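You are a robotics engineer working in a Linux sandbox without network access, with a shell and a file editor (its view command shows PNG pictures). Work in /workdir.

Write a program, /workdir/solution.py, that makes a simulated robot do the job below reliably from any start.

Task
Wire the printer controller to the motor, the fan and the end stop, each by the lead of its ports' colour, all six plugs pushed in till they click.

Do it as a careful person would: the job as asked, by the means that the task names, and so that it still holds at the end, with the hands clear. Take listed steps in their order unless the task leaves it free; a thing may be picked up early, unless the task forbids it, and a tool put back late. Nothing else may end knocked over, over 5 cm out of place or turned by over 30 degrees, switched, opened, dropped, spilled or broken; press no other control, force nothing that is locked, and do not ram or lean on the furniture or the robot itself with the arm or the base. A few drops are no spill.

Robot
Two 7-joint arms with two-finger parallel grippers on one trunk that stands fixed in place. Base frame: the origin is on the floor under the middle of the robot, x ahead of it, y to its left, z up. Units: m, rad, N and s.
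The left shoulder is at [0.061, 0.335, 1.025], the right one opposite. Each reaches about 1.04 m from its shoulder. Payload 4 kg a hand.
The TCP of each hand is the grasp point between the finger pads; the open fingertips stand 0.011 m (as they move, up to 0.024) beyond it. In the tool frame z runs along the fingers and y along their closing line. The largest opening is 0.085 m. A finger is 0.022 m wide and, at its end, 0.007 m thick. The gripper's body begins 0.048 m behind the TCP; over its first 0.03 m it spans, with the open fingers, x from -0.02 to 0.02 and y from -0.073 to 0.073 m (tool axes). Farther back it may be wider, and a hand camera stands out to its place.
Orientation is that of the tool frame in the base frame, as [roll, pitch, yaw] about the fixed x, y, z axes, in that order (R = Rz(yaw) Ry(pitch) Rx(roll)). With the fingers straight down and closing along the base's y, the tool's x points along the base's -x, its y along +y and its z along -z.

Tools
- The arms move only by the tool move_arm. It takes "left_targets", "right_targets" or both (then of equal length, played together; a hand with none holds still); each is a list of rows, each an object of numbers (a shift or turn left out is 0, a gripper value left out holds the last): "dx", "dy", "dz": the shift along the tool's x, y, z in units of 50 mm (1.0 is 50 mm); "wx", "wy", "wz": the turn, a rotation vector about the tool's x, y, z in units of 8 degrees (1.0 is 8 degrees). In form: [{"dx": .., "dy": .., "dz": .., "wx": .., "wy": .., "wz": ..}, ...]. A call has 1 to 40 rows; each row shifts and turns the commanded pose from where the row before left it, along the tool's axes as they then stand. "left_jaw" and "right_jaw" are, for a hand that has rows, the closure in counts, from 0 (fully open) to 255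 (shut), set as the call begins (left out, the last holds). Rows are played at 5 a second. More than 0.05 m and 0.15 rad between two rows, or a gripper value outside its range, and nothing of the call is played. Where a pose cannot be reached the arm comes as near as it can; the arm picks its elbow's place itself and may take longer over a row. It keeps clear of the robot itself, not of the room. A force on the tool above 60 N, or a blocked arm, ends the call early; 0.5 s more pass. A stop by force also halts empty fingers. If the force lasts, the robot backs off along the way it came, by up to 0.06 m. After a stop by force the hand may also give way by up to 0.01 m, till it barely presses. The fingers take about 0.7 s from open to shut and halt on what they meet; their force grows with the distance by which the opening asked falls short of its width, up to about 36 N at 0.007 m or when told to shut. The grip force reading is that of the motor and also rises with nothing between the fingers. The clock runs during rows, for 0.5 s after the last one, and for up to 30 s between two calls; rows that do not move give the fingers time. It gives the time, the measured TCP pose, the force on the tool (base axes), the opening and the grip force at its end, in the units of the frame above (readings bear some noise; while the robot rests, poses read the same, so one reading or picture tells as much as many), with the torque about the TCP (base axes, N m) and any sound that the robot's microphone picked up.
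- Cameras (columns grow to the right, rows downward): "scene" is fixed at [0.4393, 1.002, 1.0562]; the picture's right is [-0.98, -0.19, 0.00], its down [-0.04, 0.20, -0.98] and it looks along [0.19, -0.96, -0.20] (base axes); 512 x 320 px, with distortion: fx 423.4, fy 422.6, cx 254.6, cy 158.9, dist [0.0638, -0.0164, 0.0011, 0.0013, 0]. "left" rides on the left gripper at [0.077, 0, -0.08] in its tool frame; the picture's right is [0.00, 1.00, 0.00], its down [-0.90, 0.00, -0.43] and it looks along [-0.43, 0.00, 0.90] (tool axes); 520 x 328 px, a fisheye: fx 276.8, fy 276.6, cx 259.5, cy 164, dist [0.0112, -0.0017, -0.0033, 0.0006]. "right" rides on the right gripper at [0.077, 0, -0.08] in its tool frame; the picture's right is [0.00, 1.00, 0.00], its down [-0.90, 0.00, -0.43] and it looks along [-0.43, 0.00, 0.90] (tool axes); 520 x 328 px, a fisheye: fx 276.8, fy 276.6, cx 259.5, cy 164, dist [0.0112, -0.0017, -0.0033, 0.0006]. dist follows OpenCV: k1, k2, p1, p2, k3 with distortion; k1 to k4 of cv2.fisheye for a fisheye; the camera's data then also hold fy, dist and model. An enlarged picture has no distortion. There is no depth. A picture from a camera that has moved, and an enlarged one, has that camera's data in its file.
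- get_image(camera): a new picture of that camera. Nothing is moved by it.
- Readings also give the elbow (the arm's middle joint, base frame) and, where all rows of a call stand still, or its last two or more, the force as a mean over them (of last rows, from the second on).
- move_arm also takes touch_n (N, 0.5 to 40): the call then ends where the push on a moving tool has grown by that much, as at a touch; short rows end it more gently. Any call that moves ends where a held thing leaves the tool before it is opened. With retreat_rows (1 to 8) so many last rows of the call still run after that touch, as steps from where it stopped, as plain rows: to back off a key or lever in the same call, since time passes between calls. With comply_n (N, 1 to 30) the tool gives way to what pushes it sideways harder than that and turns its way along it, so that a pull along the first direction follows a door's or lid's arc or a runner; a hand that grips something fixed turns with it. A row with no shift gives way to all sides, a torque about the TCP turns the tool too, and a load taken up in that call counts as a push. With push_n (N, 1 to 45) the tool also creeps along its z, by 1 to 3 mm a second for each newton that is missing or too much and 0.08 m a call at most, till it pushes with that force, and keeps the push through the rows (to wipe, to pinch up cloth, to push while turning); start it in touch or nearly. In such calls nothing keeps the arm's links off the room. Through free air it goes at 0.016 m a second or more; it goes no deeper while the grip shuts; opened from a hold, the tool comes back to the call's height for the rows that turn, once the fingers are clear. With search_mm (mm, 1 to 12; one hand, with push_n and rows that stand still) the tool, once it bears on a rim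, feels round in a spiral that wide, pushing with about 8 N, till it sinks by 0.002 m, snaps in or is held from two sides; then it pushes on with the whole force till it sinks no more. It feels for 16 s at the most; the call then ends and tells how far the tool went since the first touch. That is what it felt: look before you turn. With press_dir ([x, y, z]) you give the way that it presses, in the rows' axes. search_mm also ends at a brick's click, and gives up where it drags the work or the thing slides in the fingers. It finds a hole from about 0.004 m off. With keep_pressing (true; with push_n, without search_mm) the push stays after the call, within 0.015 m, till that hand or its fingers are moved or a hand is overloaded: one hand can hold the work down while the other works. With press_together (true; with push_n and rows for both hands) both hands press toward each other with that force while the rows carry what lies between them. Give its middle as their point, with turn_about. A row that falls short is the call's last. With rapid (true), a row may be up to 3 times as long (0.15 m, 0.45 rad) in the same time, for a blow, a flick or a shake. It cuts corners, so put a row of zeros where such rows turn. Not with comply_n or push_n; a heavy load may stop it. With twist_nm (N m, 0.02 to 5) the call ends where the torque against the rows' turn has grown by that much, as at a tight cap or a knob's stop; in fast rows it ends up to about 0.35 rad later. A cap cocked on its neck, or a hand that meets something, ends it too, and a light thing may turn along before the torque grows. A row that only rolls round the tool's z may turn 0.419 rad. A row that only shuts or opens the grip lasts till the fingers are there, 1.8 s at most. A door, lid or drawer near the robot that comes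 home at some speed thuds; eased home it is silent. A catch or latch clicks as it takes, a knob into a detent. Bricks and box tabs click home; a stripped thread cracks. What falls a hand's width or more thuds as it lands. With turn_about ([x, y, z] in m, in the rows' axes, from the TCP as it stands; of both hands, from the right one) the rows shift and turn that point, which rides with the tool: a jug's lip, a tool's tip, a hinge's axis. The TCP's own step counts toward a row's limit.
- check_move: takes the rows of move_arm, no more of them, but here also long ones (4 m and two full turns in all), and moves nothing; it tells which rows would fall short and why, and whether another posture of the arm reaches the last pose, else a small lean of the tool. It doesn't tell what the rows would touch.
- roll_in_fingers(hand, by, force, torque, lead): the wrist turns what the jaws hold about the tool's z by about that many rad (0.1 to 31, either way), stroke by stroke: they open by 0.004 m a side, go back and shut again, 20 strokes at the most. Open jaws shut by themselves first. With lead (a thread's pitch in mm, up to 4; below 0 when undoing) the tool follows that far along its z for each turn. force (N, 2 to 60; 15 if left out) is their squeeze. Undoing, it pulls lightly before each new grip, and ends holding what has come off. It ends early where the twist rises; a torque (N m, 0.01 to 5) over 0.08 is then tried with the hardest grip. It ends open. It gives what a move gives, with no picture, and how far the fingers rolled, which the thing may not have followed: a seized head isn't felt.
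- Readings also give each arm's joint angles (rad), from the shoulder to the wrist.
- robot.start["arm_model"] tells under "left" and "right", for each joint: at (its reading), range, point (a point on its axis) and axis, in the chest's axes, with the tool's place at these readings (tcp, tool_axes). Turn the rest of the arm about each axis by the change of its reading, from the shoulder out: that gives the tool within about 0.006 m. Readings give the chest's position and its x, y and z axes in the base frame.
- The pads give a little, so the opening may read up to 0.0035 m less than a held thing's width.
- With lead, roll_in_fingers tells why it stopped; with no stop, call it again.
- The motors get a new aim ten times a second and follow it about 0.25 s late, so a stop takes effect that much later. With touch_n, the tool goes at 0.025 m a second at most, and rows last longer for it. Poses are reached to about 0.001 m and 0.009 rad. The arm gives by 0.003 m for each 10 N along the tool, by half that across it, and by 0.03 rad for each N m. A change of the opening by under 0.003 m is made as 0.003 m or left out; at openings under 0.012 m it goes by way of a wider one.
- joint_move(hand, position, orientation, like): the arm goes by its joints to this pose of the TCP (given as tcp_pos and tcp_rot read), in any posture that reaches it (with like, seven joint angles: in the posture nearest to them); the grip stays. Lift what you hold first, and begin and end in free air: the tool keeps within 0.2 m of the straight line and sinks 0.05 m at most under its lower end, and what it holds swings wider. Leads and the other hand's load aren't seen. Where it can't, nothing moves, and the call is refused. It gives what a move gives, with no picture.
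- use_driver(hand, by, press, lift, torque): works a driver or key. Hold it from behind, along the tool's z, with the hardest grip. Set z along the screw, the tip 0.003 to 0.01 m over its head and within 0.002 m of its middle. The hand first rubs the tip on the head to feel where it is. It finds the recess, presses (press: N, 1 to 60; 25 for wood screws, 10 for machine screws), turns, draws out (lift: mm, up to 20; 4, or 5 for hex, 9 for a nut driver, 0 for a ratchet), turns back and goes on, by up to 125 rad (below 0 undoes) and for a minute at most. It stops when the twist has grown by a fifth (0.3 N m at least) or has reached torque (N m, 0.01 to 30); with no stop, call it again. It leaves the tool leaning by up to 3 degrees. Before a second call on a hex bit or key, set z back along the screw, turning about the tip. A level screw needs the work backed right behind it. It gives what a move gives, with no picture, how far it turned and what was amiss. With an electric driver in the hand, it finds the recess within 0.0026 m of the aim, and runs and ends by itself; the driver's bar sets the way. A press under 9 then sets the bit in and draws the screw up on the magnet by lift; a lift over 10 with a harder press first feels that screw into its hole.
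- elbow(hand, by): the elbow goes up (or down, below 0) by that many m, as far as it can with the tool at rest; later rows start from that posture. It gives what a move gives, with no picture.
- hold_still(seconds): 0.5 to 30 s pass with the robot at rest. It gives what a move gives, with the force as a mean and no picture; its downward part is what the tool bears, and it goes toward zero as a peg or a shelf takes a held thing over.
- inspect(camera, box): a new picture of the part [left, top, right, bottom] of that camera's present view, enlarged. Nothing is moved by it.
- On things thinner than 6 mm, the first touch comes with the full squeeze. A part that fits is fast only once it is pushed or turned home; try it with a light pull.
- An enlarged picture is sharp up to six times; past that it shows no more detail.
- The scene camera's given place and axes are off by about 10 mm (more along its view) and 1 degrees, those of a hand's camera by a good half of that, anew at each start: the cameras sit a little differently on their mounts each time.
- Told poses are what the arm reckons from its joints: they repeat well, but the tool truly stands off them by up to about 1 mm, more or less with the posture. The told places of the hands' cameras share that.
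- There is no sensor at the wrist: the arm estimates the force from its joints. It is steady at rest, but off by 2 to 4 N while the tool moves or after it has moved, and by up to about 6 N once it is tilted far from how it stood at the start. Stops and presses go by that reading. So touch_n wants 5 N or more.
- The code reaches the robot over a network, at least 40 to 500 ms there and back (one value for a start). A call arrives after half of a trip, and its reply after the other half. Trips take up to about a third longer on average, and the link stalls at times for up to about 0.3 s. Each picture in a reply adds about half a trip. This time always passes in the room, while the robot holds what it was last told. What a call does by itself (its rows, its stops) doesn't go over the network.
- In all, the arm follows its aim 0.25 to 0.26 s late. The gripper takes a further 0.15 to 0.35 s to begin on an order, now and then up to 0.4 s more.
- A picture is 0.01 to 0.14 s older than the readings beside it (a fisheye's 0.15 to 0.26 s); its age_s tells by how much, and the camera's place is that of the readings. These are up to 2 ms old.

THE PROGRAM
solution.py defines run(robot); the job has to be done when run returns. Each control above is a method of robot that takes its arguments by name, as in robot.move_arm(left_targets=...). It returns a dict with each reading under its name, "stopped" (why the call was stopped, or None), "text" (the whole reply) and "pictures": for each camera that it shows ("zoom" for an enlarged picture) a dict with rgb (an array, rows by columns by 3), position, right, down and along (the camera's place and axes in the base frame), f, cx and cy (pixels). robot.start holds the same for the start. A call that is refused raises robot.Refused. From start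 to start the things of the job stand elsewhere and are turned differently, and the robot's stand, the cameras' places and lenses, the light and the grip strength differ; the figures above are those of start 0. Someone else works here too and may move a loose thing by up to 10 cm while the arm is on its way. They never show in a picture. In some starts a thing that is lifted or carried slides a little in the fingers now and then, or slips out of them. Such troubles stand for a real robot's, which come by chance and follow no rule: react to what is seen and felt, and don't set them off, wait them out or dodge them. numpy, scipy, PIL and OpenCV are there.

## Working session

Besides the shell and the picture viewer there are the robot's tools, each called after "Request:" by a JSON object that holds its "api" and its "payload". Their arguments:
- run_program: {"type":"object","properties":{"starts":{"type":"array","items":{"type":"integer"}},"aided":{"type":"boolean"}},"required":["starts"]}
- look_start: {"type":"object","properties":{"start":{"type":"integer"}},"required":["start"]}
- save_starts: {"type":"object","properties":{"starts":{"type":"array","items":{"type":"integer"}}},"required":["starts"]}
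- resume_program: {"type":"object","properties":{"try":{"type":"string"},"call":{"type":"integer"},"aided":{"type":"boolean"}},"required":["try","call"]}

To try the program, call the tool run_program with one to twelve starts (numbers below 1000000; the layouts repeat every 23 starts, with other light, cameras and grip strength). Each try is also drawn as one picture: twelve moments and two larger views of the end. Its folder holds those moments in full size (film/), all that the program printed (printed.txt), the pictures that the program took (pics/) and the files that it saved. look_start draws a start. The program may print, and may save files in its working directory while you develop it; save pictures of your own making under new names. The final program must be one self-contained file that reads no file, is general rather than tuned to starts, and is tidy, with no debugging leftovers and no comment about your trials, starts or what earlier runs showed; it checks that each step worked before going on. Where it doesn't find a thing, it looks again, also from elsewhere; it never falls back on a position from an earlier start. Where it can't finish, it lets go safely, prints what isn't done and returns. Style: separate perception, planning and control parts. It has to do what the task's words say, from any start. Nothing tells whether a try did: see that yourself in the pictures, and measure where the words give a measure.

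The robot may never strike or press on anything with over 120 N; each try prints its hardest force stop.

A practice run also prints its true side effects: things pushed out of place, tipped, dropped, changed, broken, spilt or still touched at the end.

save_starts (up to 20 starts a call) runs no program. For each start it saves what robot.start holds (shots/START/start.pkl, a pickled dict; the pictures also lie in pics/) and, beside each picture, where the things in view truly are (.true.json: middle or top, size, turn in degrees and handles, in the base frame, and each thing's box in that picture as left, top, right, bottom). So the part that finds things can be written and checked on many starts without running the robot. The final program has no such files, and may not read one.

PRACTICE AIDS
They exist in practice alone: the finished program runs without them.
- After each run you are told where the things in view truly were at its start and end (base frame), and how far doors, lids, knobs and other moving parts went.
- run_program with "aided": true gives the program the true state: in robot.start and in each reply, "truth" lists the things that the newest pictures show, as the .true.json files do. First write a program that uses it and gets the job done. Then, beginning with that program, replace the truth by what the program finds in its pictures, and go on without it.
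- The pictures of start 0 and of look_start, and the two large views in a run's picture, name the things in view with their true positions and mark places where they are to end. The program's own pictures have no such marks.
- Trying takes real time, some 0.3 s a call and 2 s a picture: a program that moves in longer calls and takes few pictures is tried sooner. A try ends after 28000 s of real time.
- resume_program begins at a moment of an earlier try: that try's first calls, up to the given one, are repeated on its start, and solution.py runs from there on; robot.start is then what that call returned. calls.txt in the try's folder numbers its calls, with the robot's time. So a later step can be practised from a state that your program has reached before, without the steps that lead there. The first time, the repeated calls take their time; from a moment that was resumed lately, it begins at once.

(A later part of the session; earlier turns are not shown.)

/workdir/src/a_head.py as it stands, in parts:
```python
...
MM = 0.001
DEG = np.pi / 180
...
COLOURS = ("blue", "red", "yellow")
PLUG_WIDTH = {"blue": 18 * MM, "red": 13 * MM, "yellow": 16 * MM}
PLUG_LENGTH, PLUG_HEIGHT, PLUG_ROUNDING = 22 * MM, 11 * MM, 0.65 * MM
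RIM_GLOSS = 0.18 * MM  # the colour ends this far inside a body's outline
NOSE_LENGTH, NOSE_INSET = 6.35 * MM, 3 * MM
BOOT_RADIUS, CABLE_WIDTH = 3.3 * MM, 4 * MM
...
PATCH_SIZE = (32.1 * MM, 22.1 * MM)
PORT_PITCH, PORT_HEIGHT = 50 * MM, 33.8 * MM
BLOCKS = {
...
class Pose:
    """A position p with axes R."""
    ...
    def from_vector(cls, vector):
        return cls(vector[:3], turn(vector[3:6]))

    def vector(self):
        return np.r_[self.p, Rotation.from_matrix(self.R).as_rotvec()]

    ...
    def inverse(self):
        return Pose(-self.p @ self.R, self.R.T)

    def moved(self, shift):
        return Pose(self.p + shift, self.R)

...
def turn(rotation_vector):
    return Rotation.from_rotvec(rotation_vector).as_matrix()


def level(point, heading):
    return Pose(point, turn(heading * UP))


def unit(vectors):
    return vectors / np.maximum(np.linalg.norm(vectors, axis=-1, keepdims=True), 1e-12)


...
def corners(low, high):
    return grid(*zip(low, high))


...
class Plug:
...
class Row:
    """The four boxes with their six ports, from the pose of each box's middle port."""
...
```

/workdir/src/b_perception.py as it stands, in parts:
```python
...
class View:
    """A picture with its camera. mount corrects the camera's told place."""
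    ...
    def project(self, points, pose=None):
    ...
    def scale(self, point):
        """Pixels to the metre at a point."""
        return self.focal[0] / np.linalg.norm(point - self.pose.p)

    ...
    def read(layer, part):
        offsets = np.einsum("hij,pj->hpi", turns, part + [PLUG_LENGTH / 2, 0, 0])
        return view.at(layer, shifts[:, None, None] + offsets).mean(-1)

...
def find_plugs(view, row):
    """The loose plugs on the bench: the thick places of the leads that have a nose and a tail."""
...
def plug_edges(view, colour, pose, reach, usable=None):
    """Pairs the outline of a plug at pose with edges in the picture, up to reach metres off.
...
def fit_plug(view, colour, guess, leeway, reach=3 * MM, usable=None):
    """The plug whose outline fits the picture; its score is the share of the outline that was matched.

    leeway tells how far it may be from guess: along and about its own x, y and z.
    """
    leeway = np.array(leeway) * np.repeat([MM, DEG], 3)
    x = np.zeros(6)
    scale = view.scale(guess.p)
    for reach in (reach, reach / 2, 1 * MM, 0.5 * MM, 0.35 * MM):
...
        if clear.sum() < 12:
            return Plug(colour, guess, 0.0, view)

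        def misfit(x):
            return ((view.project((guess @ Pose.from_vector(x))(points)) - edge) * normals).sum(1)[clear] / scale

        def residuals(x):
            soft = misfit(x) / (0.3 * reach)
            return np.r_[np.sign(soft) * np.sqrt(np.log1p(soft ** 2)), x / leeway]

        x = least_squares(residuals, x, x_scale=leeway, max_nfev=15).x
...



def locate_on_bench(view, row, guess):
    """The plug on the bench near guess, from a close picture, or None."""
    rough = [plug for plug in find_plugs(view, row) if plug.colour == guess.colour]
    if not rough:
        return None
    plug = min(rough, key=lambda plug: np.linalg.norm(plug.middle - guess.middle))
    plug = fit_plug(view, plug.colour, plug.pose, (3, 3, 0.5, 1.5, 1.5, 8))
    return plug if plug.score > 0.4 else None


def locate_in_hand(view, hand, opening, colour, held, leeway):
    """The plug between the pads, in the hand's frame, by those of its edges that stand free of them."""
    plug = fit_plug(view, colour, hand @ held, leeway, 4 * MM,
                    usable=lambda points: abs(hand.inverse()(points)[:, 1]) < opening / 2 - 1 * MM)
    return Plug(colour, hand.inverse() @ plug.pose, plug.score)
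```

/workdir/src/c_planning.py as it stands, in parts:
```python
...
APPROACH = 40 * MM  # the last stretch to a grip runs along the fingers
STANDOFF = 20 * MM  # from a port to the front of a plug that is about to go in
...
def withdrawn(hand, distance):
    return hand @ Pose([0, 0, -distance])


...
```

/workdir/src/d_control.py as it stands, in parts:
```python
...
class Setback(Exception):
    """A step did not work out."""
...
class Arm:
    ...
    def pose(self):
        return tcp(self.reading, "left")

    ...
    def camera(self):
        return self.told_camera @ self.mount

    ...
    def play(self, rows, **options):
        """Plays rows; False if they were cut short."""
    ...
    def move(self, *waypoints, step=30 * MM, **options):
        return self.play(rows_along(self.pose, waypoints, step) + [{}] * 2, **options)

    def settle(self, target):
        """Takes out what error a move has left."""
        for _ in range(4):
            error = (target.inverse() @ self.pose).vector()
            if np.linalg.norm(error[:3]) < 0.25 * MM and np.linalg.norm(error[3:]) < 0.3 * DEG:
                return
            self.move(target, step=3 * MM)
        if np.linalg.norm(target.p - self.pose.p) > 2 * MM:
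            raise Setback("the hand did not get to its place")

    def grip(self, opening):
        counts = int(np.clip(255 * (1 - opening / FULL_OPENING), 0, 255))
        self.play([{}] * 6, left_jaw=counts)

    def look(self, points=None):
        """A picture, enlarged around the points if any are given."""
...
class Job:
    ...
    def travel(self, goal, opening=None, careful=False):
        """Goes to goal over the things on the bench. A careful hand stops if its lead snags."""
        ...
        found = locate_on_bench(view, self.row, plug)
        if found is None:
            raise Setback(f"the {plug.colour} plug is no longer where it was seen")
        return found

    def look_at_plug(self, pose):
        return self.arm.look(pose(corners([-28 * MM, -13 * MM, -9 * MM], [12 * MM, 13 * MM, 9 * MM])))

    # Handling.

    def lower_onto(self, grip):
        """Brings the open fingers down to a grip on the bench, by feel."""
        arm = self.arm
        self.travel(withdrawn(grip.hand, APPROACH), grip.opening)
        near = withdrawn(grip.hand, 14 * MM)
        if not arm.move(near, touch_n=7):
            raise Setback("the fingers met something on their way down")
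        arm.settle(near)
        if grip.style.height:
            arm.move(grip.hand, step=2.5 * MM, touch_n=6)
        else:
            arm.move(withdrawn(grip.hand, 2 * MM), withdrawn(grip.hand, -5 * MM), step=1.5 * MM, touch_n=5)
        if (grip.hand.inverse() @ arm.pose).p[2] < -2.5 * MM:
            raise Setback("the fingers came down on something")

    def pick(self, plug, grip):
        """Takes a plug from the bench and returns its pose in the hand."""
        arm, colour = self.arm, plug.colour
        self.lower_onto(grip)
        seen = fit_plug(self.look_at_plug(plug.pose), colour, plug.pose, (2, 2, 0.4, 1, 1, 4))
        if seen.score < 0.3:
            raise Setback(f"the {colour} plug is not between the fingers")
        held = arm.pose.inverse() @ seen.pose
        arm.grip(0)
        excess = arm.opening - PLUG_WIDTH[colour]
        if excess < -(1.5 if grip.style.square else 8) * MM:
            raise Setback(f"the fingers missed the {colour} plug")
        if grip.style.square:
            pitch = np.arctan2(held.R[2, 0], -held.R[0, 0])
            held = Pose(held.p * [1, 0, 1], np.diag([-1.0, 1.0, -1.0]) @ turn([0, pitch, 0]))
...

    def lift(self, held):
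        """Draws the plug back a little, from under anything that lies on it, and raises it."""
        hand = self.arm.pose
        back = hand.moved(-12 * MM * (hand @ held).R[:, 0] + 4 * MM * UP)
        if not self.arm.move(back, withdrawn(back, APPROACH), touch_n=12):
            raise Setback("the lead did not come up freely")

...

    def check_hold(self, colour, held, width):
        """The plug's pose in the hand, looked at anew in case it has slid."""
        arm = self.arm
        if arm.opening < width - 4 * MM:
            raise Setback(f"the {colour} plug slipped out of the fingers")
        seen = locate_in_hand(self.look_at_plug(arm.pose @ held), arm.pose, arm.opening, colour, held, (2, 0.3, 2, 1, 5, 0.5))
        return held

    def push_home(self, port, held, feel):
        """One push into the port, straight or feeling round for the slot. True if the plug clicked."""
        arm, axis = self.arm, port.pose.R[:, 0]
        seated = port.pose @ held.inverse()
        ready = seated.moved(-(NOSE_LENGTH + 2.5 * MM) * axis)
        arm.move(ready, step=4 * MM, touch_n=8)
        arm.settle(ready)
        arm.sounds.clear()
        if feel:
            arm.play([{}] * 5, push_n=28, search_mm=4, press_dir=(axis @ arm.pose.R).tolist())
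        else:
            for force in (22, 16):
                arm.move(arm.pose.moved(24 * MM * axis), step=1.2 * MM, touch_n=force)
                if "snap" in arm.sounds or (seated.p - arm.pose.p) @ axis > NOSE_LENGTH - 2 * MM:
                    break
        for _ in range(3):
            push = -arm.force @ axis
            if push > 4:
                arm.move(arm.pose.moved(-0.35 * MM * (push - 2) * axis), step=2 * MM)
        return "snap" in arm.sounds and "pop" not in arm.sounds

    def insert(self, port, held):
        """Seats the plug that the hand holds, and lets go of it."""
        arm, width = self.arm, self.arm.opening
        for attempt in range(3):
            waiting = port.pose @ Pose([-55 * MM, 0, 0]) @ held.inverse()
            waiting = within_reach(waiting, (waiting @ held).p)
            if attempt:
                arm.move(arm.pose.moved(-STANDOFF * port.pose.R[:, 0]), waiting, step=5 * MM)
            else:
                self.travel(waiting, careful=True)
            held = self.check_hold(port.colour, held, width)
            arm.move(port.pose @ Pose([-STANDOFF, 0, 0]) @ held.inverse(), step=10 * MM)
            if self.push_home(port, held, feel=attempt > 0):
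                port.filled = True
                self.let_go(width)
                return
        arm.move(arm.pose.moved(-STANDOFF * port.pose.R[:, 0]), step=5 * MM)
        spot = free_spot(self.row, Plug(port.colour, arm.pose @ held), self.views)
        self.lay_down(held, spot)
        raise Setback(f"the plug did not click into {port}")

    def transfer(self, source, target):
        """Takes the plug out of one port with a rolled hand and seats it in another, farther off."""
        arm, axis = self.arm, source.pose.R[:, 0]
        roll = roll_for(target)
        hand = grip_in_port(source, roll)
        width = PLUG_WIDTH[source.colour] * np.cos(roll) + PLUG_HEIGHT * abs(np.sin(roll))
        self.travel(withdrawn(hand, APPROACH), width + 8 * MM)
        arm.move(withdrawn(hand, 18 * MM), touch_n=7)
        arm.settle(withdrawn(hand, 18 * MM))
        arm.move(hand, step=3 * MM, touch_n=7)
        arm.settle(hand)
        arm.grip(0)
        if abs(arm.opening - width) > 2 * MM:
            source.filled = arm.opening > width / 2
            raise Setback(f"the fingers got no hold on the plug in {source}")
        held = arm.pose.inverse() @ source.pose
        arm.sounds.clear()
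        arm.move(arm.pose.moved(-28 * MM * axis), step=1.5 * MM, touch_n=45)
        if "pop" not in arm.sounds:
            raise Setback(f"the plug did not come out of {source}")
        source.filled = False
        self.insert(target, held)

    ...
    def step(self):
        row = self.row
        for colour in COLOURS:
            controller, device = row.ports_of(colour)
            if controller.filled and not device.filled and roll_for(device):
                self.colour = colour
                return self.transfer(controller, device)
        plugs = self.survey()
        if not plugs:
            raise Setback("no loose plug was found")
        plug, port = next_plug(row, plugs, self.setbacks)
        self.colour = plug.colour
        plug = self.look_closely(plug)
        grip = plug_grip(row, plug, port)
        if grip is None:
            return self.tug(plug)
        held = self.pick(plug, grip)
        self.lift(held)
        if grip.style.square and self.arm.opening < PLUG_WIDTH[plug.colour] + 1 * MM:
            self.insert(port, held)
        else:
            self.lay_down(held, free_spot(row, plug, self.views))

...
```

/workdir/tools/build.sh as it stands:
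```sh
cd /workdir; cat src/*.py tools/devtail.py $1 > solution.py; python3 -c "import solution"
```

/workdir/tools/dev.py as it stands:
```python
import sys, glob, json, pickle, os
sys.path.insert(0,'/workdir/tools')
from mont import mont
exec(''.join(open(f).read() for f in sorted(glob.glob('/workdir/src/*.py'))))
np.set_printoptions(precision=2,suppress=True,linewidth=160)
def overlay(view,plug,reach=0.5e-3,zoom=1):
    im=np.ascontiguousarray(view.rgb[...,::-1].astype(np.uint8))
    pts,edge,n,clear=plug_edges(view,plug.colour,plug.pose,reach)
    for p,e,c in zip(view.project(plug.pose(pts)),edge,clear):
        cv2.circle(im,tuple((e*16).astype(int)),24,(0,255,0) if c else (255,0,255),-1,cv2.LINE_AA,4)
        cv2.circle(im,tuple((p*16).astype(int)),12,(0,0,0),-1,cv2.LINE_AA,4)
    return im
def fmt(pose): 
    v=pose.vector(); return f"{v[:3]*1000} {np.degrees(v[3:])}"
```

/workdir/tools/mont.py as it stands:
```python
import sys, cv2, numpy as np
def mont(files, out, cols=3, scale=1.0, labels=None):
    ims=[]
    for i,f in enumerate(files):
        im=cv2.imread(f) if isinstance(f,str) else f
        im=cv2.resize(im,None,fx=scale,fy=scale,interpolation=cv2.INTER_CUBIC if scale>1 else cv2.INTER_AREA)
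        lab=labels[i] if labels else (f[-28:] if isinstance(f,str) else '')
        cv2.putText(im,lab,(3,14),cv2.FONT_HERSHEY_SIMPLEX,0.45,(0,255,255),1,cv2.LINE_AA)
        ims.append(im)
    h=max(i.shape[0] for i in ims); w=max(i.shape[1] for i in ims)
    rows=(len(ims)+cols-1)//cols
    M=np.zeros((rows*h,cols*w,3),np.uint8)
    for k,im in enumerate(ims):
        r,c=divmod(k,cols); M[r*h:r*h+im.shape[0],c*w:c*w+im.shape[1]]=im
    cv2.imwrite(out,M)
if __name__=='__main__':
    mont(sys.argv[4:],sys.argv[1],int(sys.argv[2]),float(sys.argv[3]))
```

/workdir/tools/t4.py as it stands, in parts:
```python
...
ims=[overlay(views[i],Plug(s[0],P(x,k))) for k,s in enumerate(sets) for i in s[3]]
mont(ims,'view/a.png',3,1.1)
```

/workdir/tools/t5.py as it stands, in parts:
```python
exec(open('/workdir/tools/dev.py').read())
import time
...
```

```bash
cd /workdir && grep '#90' runs/010_start2/out.txt; cat >> tools/dev.py <<'EOF'
def load(run):
    d=glob.glob(f'/workdir/runs/{run}*')[0]; L={}
    for e in pickle.load(open(d+'/log.pkl','rb')):
        e['view']=View(e['picture'],Pose.from_vector(e['mount'])); e['hand']=Pose.from_vector(e['tcp'])
        if e['row']:
            r=Row({k:Pose.from_vector(v) for k,v in e['row'][0].items()})
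            for p,f in zip(r.ports,e['row'][1]): p.filled=f
            e['row']=r
        L[e['call']]=e
    return L
def bgr(view): return np.ascontiguousarray(view.rgb[...,::-1].astype(np.uint8))
def eul(pose): return f"{pose.p*1000} {Rotation.from_matrix(pose.R).as_euler('xyz',degrees=True)}"
EOF
cat > tools/t6.py <<'EOF'
exec(open('/workdir/tools/dev.py').read())
L=load('010')
def fit2(view, colour, guess, leeway, reach=3*MM, usable=None, sb=0.15*MM, neff=20):
    leeway = np.r_[np.array(leeway) * np.repeat([MM, DEG], 3), sb, sb]
    x = np.zeros(8); scale = view.scale(guess.p)
    for reach in (reach, reach / 2, 1 * MM, 0.5 * MM, 0.4 * MM):
        points, edge, normals, clear = plug_edges(view, colour, guess @ Pose.from_vector(x), reach, usable)
        nose=points[:,0]>0
        def misfit(x):
            return (((view.project((guess @ Pose.from_vector(x))(points)) - edge) * normals).sum(1)/scale+np.where(nose,x[7],x[6]))[clear]
        def residuals(x):
            soft = misfit(x) / (0.25 * reach)
            return np.r_[np.sign(soft) * np.sqrt(np.log1p(soft ** 2))*np.sqrt(neff/clear.sum()), x / leeway]
        x = least_squares(residuals, x, x_scale=leeway, max_nfev=15).x
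    return Plug(colour, guess @ Pose.from_vector(x), np.sum(abs(misfit(x)) < 0.25 * MM) / len(clear), view), x[6:]*1000
cases=[('red',35,43,[47],(701.4,250),-7),('red',62,70,[74,83],(710.7,341.2),37),('blue',98,106,[110],(733.2,515.8),-7.6),('blue',125,129,[133],(716,418.5),35.8),('yellow',148,156,[160],(653.3,-1.5),-17),('yellow',175,183,[187],(686.7,103.9),-28.5)]
ims=[]
for col,a,b,cs,xy,h in cases:
    g=level(np.r_[xy,745.65]*MM,h*DEG)
    for k in (a,b):
        p,bias=fit2(L[k]['view'],col,g,(3,3,0.01,0.01,0.01,8)); q,b2=fit2(L[k]['view'],col,p.pose,(3,3,3,5,5,8))
        print(col,k,eul(p.pose),round(p.score,2),bias,'| free',eul(p.pose.inverse()@q.pose),b2)
    ims.append(overlay(L[b]['view'],p))
    held=L[b]['hand'].inverse()@p.pose
    held=Pose(held.p*[1,0,1],np.diag([-1.,1,-1])@turn([0,np.arctan2(held.R[2,0],-held.R[0,0]),0]))
    for c in cs:
        hand=L[c]['hand']; o=L[c]['opening']; us=lambda P: abs(hand.inverse()(P)[:,1])<o/2-1*MM
        for sb in (0.001*MM,0.15*MM):
            q,b2=fit2(L[c]['view'],col,hand@held,(3,1,3,0.3,8,0.3),usable=us,sb=sb,neff=30)
            print('     in hand',c,eul((hand@held).inverse()@q.pose),b2,round(q.score,2))
    ims.append(overlay(L[c]['view'],q))
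mont(ims,'view/a.png',4,0.8)
EOF
python3 tools/t6.py
```

```text
         #90 t194 move 5 {'push_n': 28, 'search_mm': 4, 'press_dir': [-0.97, 0.0, 0.23]} <[730.3 279.2 798.7] [ 178.5    3.6 -179.5]> F [1.0, -0.9, 0.0] o 12.9 q [0.5, 1.2, 1.2, 1.0, 2.1, -1.4, 0.4] the left tool went since the first touch: [0.0097, -0.0009, 0.0034] heard: snap stopped in row 5 (left hand): it sank and bears again, or is held from two sides; the commanded pose is now the measured one
red 35 [701.69 249.92 745.65] [-0.   -0.   -7.09] 1.0 [0.08 0.05] | free [-0.02 -0.    0.36] [-0.05 -1.24 -0.  ] [0.09 0.04]
red 43 [701.85 249.84 745.65] [ 0.    0.   -6.89] 0.97 [0.14 0.05] | free [-1.33  0.03  1.05] [0.11 0.71 0.02] [0.06 0.03]
     in hand 47 [-0.62  0.52  0.73] [ 0.05  0.82 -0.03] [-0.  0.] 1.0
     in hand 47 [-0.42  0.52  0.56] [ 0.05  0.83 -0.03] [0.02 0.02] 1.0
red 62 [710.96 341.55 745.65] [-0.   -0.   37.19] 0.91 [0.09 0.06] | free [-0.32 -0.05  1.82] [-0.52 -1.87 -0.05] [0.06 0.01]
red 70 [711.05 341.48 745.65] [-0.   0.  37.1] 0.93 [0.13 0.04] | free [-1.31 -0.02  1.02] [-0.16  0.55 -0.03] [0.05 0.01]
     in hand 74 [-1.33  0.61  0.54] [-0.02  0.75  0.02] [-0.  0.] 1.0
     in hand 74 [-1.01  0.61  0.27] [-0.01  0.72  0.01] [0.03 0.03] 1.0
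     in hand 83 [-0.69  0.43  0.88] [ 0.   -2.48  0.  ] [-0.  0.] 1.0
     in hand 83 [-0.52  0.43  0.73] [ 0.01 -2.41 -0.  ] [0.02 0.03] 1.0
blue 98 [733.65 515.83 745.65] [-0.   -0.   -7.53] 0.98 [0.07 0.07] | free [-0.55 -0.09  2.28] [-0.16 -2.18 -0.01] [ 0.01 -0.01]
blue 106 [733.86 515.9  745.65] [ 0.    0.   -7.59] 0.96 [0.09 0.01] | free [-1.24  0.    0.93] [0.07 1.32 0.03] [-0.02  0.03]
     in hand 110 [-0.42  0.1  -0.03] [ 0.19  1.21 -0.15] [-0.  0.] 1.0
     in hand 110 [-0.39  0.1  -0.06] [ 0.19  1.22 -0.15] [0.   0.01] 1.0
blue 125 [716.36 418.77 745.65] [-0.   -0.   35.87] 0.87 [0.08 0.07] | free [-0.69  0.01  3.47] [-0.18 -1.78  0.05] [-0.04  0.04]
blue 129 [716.47 419.01 745.65] [-0.    0.   35.88] 0.92 [ 0.07 -0.01] | free [-1.17 -0.03  0.88] [-0.2   1.18 -0.11] [-0.02  0.02]
     in hand 133 [-0.73  0.35  0.03] [ 0.25  0.6  -0.21] [-0.  0.] 1.0
     in hand 133 [-0.71  0.35 -0.  ] [ 0.25  0.66 -0.21] [0.01 0.02] 1.0
yellow 148 [652.63  -1.24 745.65] [ -0.    -0.   -17.03] 0.93 [-0.14 -0.1 ] | free [ 0.4  -0.03 -0.89] [-0.16 -2.26 -0.  ] [-0.09 -0.13]
yellow 156 [653.3   -1.26 745.65] [ -0.    -0.   -17.06] 0.97 [-0.04 -0.08] | free [ 0.6  -0.02 -0.4 ] [-0.13 -1.05 -0.01] [ 0.02 -0.14]
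     in hand 160 [-1.03  0.21 -0.1 ] [ 0.18  0.7  -0.13] [ 0. -0.] 0.95
     in hand 160 [ 0.51  0.42 -1.11] [ 0.19 -0.89 -0.14] [ 0.04 -0.15] 1.0
yellow 175 [686.08 104.29 745.65] [ -0.    -0.   -28.35] 0.93 [-0.15 -0.12] | free [ 0.44 -0.01 -1.21] [-0.08 -2.1  -0.01] [-0.09 -0.13]
yellow 183 [686.14 103.97 745.65] [ -0.    -0.   -28.61] 0.99 [-0.07 -0.11] | free [ 0.94 -0.01 -0.66] [-0.23 -0.97  0.01] [ 0.   -0.14]
     in hand 187 [-0.74  0.19  0.76] [ 0.19  0.42 -0.14] [ 0. -0.] 0.95
     in hand 187 [ 0.89  0.39 -0.29] [ 0.2  -1.21 -0.15] [ 0.05 -0.15] 1.0
```

View /workdir/view/a.png

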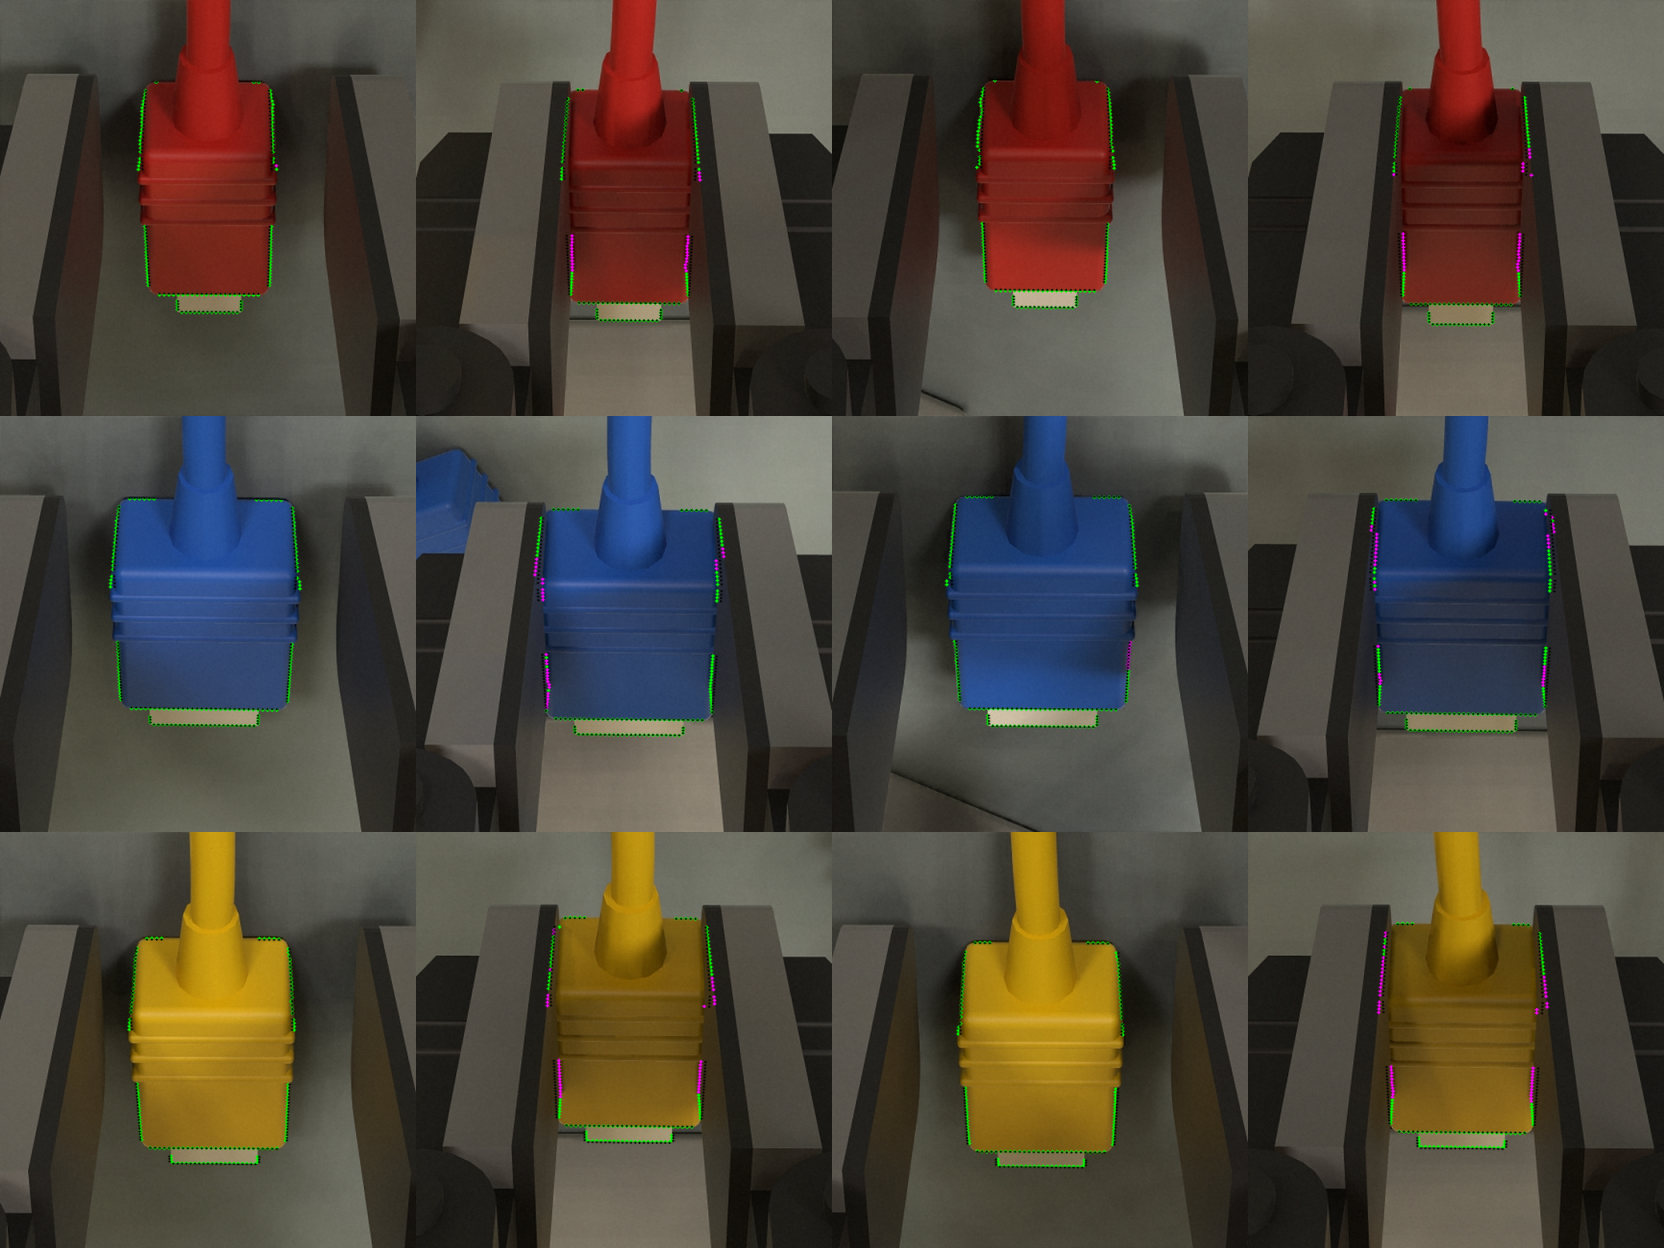

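```bash
cd /workdir && python3 - <<'EOF'
s=open('src/a_head.py').read()
s=s.replace('{"blue": 18 * MM, "red": 13 * MM, "yellow": 16 * MM}','{"blue": 18.2 * MM, "red": 13 * MM, "yellow": 15.6 * MM}').replace("RIM_GLOSS = 0.18","RIM_GLOSS = 0.1").replace("33.8 * MM","33.9 * MM")
open('src/a_head.py','w').write(s)
b=open('src/b_perception.py').read()
b=b.replace("""            soft = misfit(x) / (0.3 * reach)
            return np.r_[np.sign(soft) * np.sqrt(np.log1p(soft ** 2)), x / leeway]
""","""            soft = misfit(x) / (0.3 * reach)
            return np.r_[np.sign(soft) * np.sqrt(np.log1p(soft ** 2) * 25 / len(soft)), x / leeway]
""").replace("1 * MM, 0.5 * MM, 0.35 * MM):","1 * MM, 0.5 * MM, 0.4 * MM):")
open('src/b_perception.py','w').write(b)
t=open('tools/t6.py').read()
i=t.index('def fit2'); j=t.index('cases=')
t=t[:i]+"def fit2(*a,sb=0,neff=0,**k): return fit_plug(*a,**k),''\n"+t[j:].replace("for sb in (0.001*MM,0.15*MM)","for sb in (0,)")
open('tools/t6.py','w').write(t)
EOF
python3 tools/t6.py
```

```text
red 35 [701.69 249.92 745.65] [-0.   -0.   -7.08] 1.0  | free [-0.05 -0.    0.56] [-0.04 -1.76  0.  ] 
red 43 [701.89 249.83 745.65] [ 0.    0.   -6.92] 0.96  | free [-1.01  0.03  0.76] [ 0.15 -0.07  0.06] 
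     in hand 47 [ 0.88  0.52 -0.49] [ 0.02 -0.21 -0.01]  1.0
red 62 [710.96 341.54 745.65] [-0.   -0.   37.23] 0.92  | free [-0.21 -0.05  1.48] [-0.55 -2.37 -0.09] 
red 70 [711.08 341.49 745.65] [-0.    0.   37.09] 0.9  | free [-0.81 -0.    0.6 ] [-0.1  -0.09  0.03] 
     in hand 74 [ 0.35  0.61 -0.78] [-0.02 -0.3   0.02]  1.0
     in hand 83 [ 0.84  0.43 -0.31] [ 0.   -3.56  0.  ]  1.0
blue 98 [733.66 515.85 745.65] [ 0.   -0.   -7.15] 0.97  | free [ 0.53  0.04 -0.89] [ 0.35 -3.42 -0.49] 
blue 106 [733.86 515.89 745.65] [ 0.    0.   -7.57] 0.98  | free [ 0.97  0.01 -0.71] [ 0.07 -0.06  0.01] 
     in hand 110 [ 1.39  0.09 -1.39] [ 0.15  0.16 -0.12]  1.0
blue 125 [716.36 418.76 745.65] [-0.   -0.   35.86] 0.87  | free [ 0.38 -0.04 -1.69] [-0.43  0.75 -0.05] 
blue 129 [716.44 418.99 745.65] [-0.    0.   35.88] 0.93  | free [ 0.95 -0.05 -0.73] [-0.2  -0.17 -0.1 ] 
     in hand 133 [ 1.06  0.35 -1.34] [ 0.2  -0.49 -0.17]  1.0
yellow 148 [652.46  -1.2  745.65] [ -0.    -0.   -17.08] 1.0  | free [ 0.11 -0.   -0.06] [-0.06 -2.08  0.03] 
yellow 156 [653.14  -1.21 745.65] [ -0.     0.   -17.02] 0.96  | free [-0.28 -0.01  0.19] [-0.17  0.32 -0.06] 
     in hand 160 [ 0.77  0.41 -1.3 ] [ 0.14 -0.24 -0.1 ]  1.0
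yellow 175 [685.92 104.37 745.65] [  0.    -0.   -28.39] 1.0  | free [ 0.2  -0.01 -0.47] [-0.09 -1.79  0.02] 
yellow 183 [685.94 104.07 745.65] [ -0.    0.  -28.6] 0.98  | free [ 0.34 -0.01 -0.23] [-0.18  0.22  0.  ] 
     in hand 187 [ 1.12  0.38 -0.42] [ 0.15 -0.51 -0.11]  1.0
```

```bash
cd /workdir && python3 - <<'EOF'
def sub(path,*pairs):
    s=open(path).read()
    for a,b in pairs:
        assert s.count(a)==1,(s.count(a),a)
        s=s.replace(a,b)
    open(path,'w').write(s)
open('tools/ed.py','w').write('''def sub(path,*pairs):
    s=open(path).read()
    for a,b in pairs:
        assert s.count(a)==1,(s.count(a),a)
        s=s.replace(a,b)
    open(path,'w').write(s)
def swap(path,start,end,new):
    s=open(path).read()
    assert s.count(start)==1,(s.count(start),start)
    i=s.index(start); j=s.index(end,i+len(start)) if end else len(s)
    open(path,'w').write(s[:i]+new+s[j:])
A,B,C,D=['/workdir/src/'+n for n in ('a_head.py','b_perception.py','c_planning.py','d_control.py')]
''')
exec(open('tools/ed.py').read())
sub(A,("RIM_GLOSS = 0.1 ","RIM_GLOSS = 0.15 "))
swap(B,"def locate_on_bench","def locate_in_hand",'''def locate_on_bench(view, row, guess):
    """The plug on the bench near guess, from a close picture, or None."""
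    rough = [plug for plug in find_plugs(view, row) if plug.colour == guess.colour]
    if not rough:
        return None
    plug = min(rough, key=lambda plug: np.linalg.norm(plug.middle - guess.middle))
    plug = fit_plug(view, plug.colour, plug.pose, (3, 3, 0.02, 0.02, 0.02, 8))
    return plug if plug.score > 0.4 else None


''')
swap(D,"    def settle(self","    def grip(self",'''    def creep(self, target, direction, distances, **options):
        """Closes in on target along direction in stages, each of which takes out the last one's error."""
        return all(self.move(target.moved(-distance * MM * direction), step=3 * MM, **options)
                   for distance in distances)

''')
swap(D,"    def lower_onto","    def lift",'''    def lower_onto(self, grip):
        """Brings the open fingers down to a grip on the bench, by feel."""
        arm, down = self.arm, grip.hand.R[:, 2]
        self.travel(withdrawn(grip.hand, APPROACH), grip.opening)
        if arm.creep(grip.hand, down, (18, 12), touch_n=8):
            arm.creep(grip.hand, down, (0,) if grip.style.height else (2, -6), touch_n=6)
        if (grip.hand.p - arm.pose.p) @ down > 2.5 * MM:
            raise Setback("the fingers came down on something")

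    def pick(self, plug, grip):
        """Takes a plug from the bench. Returns its pose in the hand and whether it is held squarely."""
        arm, colour = self.arm, plug.colour
        self.lower_onto(grip)
        arm.grip(0)
        held = arm.pose.inverse() @ plug.pose
        if arm.opening < CABLE_WIDTH + 1 * MM and grip.style.back < PLUG_LENGTH:
            raise Setback(f"the fingers missed the {colour} plug")
        if not grip.style.square or abs(arm.opening - PLUG_WIDTH[colour]) > 1 * MM:
            return held, False
        held = Pose(held.p * [1, 0, 1], np.diag([-1.0, 1.0, -1.0]) @ turn([0, np.arctan2(held.R[2, 0], -held.R[0, 0]), 0]))
        seen = self.look_in_hand(colour, held, (3, 1, 0.02, 0.02, 0.02, 0.02))
        return seen.pose, seen.score > 0.4

    def look_in_hand(self, colour, held, leeway):
        hand = self.arm.pose
        view = self.arm.look((hand @ held)(corners([-28 * MM, -13 * MM, -9 * MM], [12 * MM, 13 * MM, 9 * MM])))
        return locate_in_hand(view, hand, self.arm.opening, colour, held, leeway)

''')
swap(D,"    def look_at_plug","    # Handling","")
swap(D,"    def check_hold","    def insert",'''    def check_hold(self, colour, held, width):
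        """The plug's pose in the hand, looked at anew in case it has slid."""
        if self.arm.opening < width - 4 * MM:
            raise Setback(f"the {colour} plug slipped out of the fingers")
        seen = self.look_in_hand(colour, held, (3, 1, 3, 0.3, 8, 0.3))
        if seen.score < 0.4:
            return held
        change = (held.inverse() @ seen.pose).vector()
        ray = unit(held.inverse()(self.arm.camera.p))
        across = change[:3] - ray * (ray @ change[:3])
        if np.linalg.norm(across) > 1 * MM or abs(change[4]) > 3 * DEG or np.linalg.norm(change[:3]) > 4 * MM:
            return seen.pose
        return held @ Pose(across)

    def push_home(self, port, held, feel):
        """One push into the port, straight or feeling round for the slot. True if the plug clicked."""
        arm, axis = self.arm, port.pose.R[:, 0]
        seated = port.pose @ held.inverse()
        arm.creep(seated, axis, (20, 15, 10.5), touch_n=8)
        arm.sounds.clear()
        if feel:
            arm.play([{}] * 5, push_n=22, search_mm=4, press_dir=(axis @ arm.pose.R).tolist())
        else:
            arm.move(seated.moved(11 * MM * axis), step=1.2 * MM, touch_n=21)
        if "snap" not in arm.sounds and (seated.p - arm.pose.p) @ axis < NOSE_LENGTH - 1 * MM:
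            arm.move(arm.pose.moved(20 * MM * axis), step=1.2 * MM, touch_n=30)
        push = -arm.force @ axis
        if push > 7:
            arm.move(arm.pose.moved(-0.45 * MM * push * axis), step=2 * MM)
        return "snap" in arm.sounds and "pop" not in arm.sounds

''')
sub(D,("""            arm.move(port.pose @ Pose([-STANDOFF, 0, 0]) @ held.inverse(), step=10 * MM)
""","""            arm.move(port.pose @ Pose([-26 * MM, 0, 0]) @ held.inverse(), step=10 * MM)
"""),
("""        arm.move(withdrawn(hand, 18 * MM), touch_n=7)
        arm.settle(withdrawn(hand, 18 * MM))
        arm.move(hand, step=3 * MM, touch_n=7)
        arm.settle(hand)
""","""        arm.creep(hand, hand.R[:, 2], (22, 8, 0), touch_n=8)
"""),
("""        held = self.pick(plug, grip)
""","""        held, square = self.pick(plug, grip)
"""),
("if grip.style.square and self.arm.opening < PLUG_WIDTH[plug.colour] + 1 * MM:","if square:"))
EOF
sh tools/build.sh
```

```text
(no output)
```

Request:
{"api": "run_program", "payload": {"starts": [1,9,4,0]}}

```text
start 1: the program ran to its end; ended at 535 s after 223 calls; force stops 0; side effects: wr stop lead b is still touched; picture: runs/011_start1/film.png
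truly, at the start (base frame, m): blue lead middle [0.558, 0.13, 0.744]; blue plug middle [0.507, 0.225, 0.745], turned 1.0 degrees; blue plug middle [0.607, 0.225, 0.746], turned 1.0 degrees; red lead middle [0.609, 0.199, 0.743]; red plug middle [0.544, 0.283, 0.745], turned 10.0 degrees; red plug middle [0.642, 0.3, 0.745], turned 10.0 degrees; yellow lead middle [0.834, 0.221, 0.743]; yellow plug middle [0.748, 0.29, 0.745], turned 21.0 degrees; yellow plug middle [0.851, 0.329, 0.745], turned 21.0 degrees
truly, at the end (base frame, m): blue lead middle [0.516, 0.244, 0.757]; blue plug middle [0.46, 0.336, 0.773], turned 1.0 degrees; blue plug middle [0.57, 0.336, 0.774], turned 1.0 degrees; red lead middle [0.606, 0.198, 0.743]; red plug middle [0.544, 0.283, 0.745], turned 10.0 degrees; red plug middle [0.642, 0.301, 0.745], turned 7.0 degrees; yellow lead middle [0.693, 0.232, 0.752]; yellow plug middle [0.734, 0.289, 0.745], turned -49.0 degrees; yellow plug middle [0.67, 0.336, 0.774], turned 1.0 degrees; purple stepper driver middle [0.95, 0.298, 0.751], turned -9.0 degrees; red stepper driver middle [0.95, 0.238, 0.751], turned -4.0 degrees; purple stepper driver middle [1.005, 0.298, 0.751], turned 6.0 degrees; purple stepper driver middle [1.005, 0.238, 0.751], turned 12.0 degrees
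~~~~~~~~~^^^^^^^^^^^^^^^^^^^^^^^^^^^^^^^^^^^^^^^^^^^^^^^^^^^^^^^^^^^^^^
  File "solution.py", line 938, in play
    self.reading = self.robot.move_arm(left_targets=rows[first:first + 40], **options)
                   ~~~~~~~~~~~~~~~~~~~^^^^^^^^^^^^^^^^^^^^^^^^^^^^^^^^^^^^^^^^^^^^^^^^
  File "solution.py", line 1314, in g
    try: r = f(**k)
             ~^^^^^
           ~~~~~~~~~~~~^^
Refused: 45 is not a number from 0.5 to 40

start 9: the program ran to its end; ended at 117 s after 58 calls; force stops 0; side effects: wr fan lead b is still touched; picture: runs/011_start9/film.png
truly, at the start (base frame, m): blue lead middle [0.474, 0.043, 0.743]; blue plug middle [0.399, 0.119, 0.745], turned 17.0 degrees; blue plug middle [0.495, 0.148, 0.745], turned 17.0 degrees; red lead middle [0.551, 0.131, 0.743]; red plug middle [0.51, 0.237, 0.745], turned -15.0 degrees; red plug middle [0.606, 0.212, 0.745], turned -15.0 degrees; yellow lead middle [0.769, 0.09, 0.743]; yellow plug middle [0.744, 0.197, 0.745], turned -17.0 degrees; yellow plug middle [0.849, 0.165, 0.745], turned -17.0 degrees
truly, at the end (base frame, m): blue lead middle [0.474, 0.043, 0.743]; blue plug middle [0.399, 0.119, 0.745], turned 17.0 degrees; blue plug middle [0.495, 0.148, 0.745], turned 17.0 degrees; red lead middle [0.578, 0.145, 0.751]; red plug middle [0.51, 0.238, 0.745], turned -5.0 degrees; red plug middle [0.62, 0.236, 0.774], turned 0.0 degrees; yellow lead middle [0.769, 0.09, 0.743]; yellow plug middle [0.744, 0.197, 0.745], turned -17.0 degrees; yellow plug middle [0.849, 0.165, 0.745], turned -17.0 degrees; purple stepper driver middle [0.95, 0.198, 0.751], turned -9.0 degrees; red stepper driver middle [0.95, 0.138, 0.751], turned -4.0 degrees; purple stepper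 driver middle [1.005, 0.198, 0.751], turned 6.0 degrees; purple stepper driver middle [1.005, 0.138, 0.751], turned 12.0 degrees
~~~~~~~~~^^^^^^^^^^^^^^^^^^^^^^^^^^^^^^^^^^^^^^^^^^^^^^^^^^^^^^^^^^^^^^
  File "solution.py", line 938, in play
    self.reading = self.robot.move_arm(left_targets=rows[first:first + 40], **options)
                   ~~~~~~~~~~~~~~~~~~~^^^^^^^^^^^^^^^^^^^^^^^^^^^^^^^^^^^^^^^^^^^^^^^^
  File "solution.py", line 1314, in g
    try: r = f(**k)
             ~^^^^^
           ~~~~~~~~~~~~^^
Refused: 45 is not a number from 0.5 to 40

start 4: the program ran to its end; ended at 487 s after 224 calls; force stops 0; side effects: none; picture: runs/011_start4/film.png
truly, at the start (base frame, m): blue lead middle [0.567, 0.452, 0.743]; blue plug middle [0.673, 0.446, 0.745], turned -121.0 degrees; blue plug middle [0.622, 0.361, 0.745], turned -121.0 degrees; red lead middle [0.586, 0.278, 0.744]; red plug middle [0.683, 0.323, 0.745], turned -93.0 degrees; red plug middle [0.677, 0.223, 0.746], turned -93.0 degrees; yellow lead middle [0.638, 0.172, 0.743]; yellow plug middle [0.682, 0.273, 0.745], turned -54.0 degrees; yellow plug middle [0.747, 0.184, 0.745], turned -54.0 degrees; red stepper driver middle [0.638, -0.05, 0.751], turned -94.0 degrees; two way terminal block middle [0.558, -0.2, 0.75], turned -82.0 degrees; purple stepper driver middle [0.638, -0.105, 0.751], turned -78.0 degrees; purple stepper driver middle [0.698, -0.05, 0.751], turned -99.0 degrees; four way terminal block middle [0.558, -0.26, 0.75], turned -96.0 degrees; purple stepper driver middle [0.698, -0.105, 0.751], turned -84.0 degrees
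truly, at the end (base frame, m): blue lead middle [0.645, 0.385, 0.756]; blue plug middle [0.737, 0.44, 0.774], turned -90.0 degrees; blue plug middle [0.737, 0.33, 0.774], turned -90.0 degrees; red lead middle [0.666, 0.201, 0.776]; red plug middle [0.736, 0.279, 0.775], turned -89.0 degrees; red plug middle [0.736, 0.14, 0.773], turned -90.0 degrees; yellow lead middle [0.652, 0.126, 0.756]; yellow plug middle [0.736, 0.228, 0.774], turned -85.0 degrees; yellow plug middle [0.736, 0.065, 0.774], turned -90.0 degrees; red stepper driver middle [0.638, -0.05, 0.751], turned -94.0 degrees; finned heat sink middle [0.558, -0.335, 0.748], turned -85.0 degrees; four way terminal block middle [0.558, -0.26, 0.75], turned -96.0 degrees; purple stepper driver middle [0.698, -0.05, 0.751], turned -99.0 degrees
Trying again: the fingers came down on something.

start 0: the program ran to its end; ended at 426 s after 195 calls; force stops 0; side effects: none; picture: runs/011_start0/film.png
truly, at the start (base frame, m): blue lead middle [0.67, 0.384, 0.743]; blue plug middle [0.731, 0.471, 0.745], turned -63.0 degrees; blue plug middle [0.776, 0.382, 0.745], turned -63.0 degrees; red lead middle [0.615, 0.228, 0.743]; red plug middle [0.708, 0.28, 0.745], turned -89.0 degrees; red plug middle [0.71, 0.18, 0.745], turned -89.0 degrees; yellow lead middle [0.475, 0.201, 0.74]; yellow plug middle [0.578, 0.237, 0.746], turned -101.0 degrees; yellow plug middle [0.558, 0.129, 0.745], turned -101.0 degrees; red stepper driver middle [0.638, -0.05, 0.751], turned -94.0 degrees; two way terminal block middle [0.558, -0.2, 0.75], turned -82.0 degrees; purple stepper driver middle [0.638, -0.105, 0.751], turned -78.0 degrees; purple stepper driver middle [0.698, -0.05, 0.751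], turned -99.0 degrees; four way terminal block middle [0.558, -0.26, 0.75], turned -96.0 degrees; purple stepper driver middle [0.698, -0.105, 0.751], turned -84.0 degrees
truly, at the end (base frame, m): blue lead middle [0.644, 0.384, 0.757]; blue plug middle [0.736, 0.44, 0.774], turned -90.0 degrees; blue plug middle [0.737, 0.329, 0.774], turned -90.0 degrees; red lead middle [0.646, 0.211, 0.757]; red plug middle [0.737, 0.28, 0.774], turned -90.0 degrees; red plug middle [0.736, 0.14, 0.774], turned -90.0 degrees; yellow lead middle [0.647, 0.147, 0.759]; yellow plug middle [0.737, 0.23, 0.774], turned -90.0 degrees; yellow plug middle [0.736, 0.065, 0.774], turned -90.0 degrees; finned heat sink middle [0.558, -0.335, 0.748], turned -85.0 degrees; red stepper driver middle [0.638, -0.05, 0.751], turned -94.0 degrees; four way terminal block middle [0.558, -0.26, 0.75], turned -96.0 degrees; purple stepper driver middle [0.698, -0.05, 0.751], turned -99.0 degrees
```

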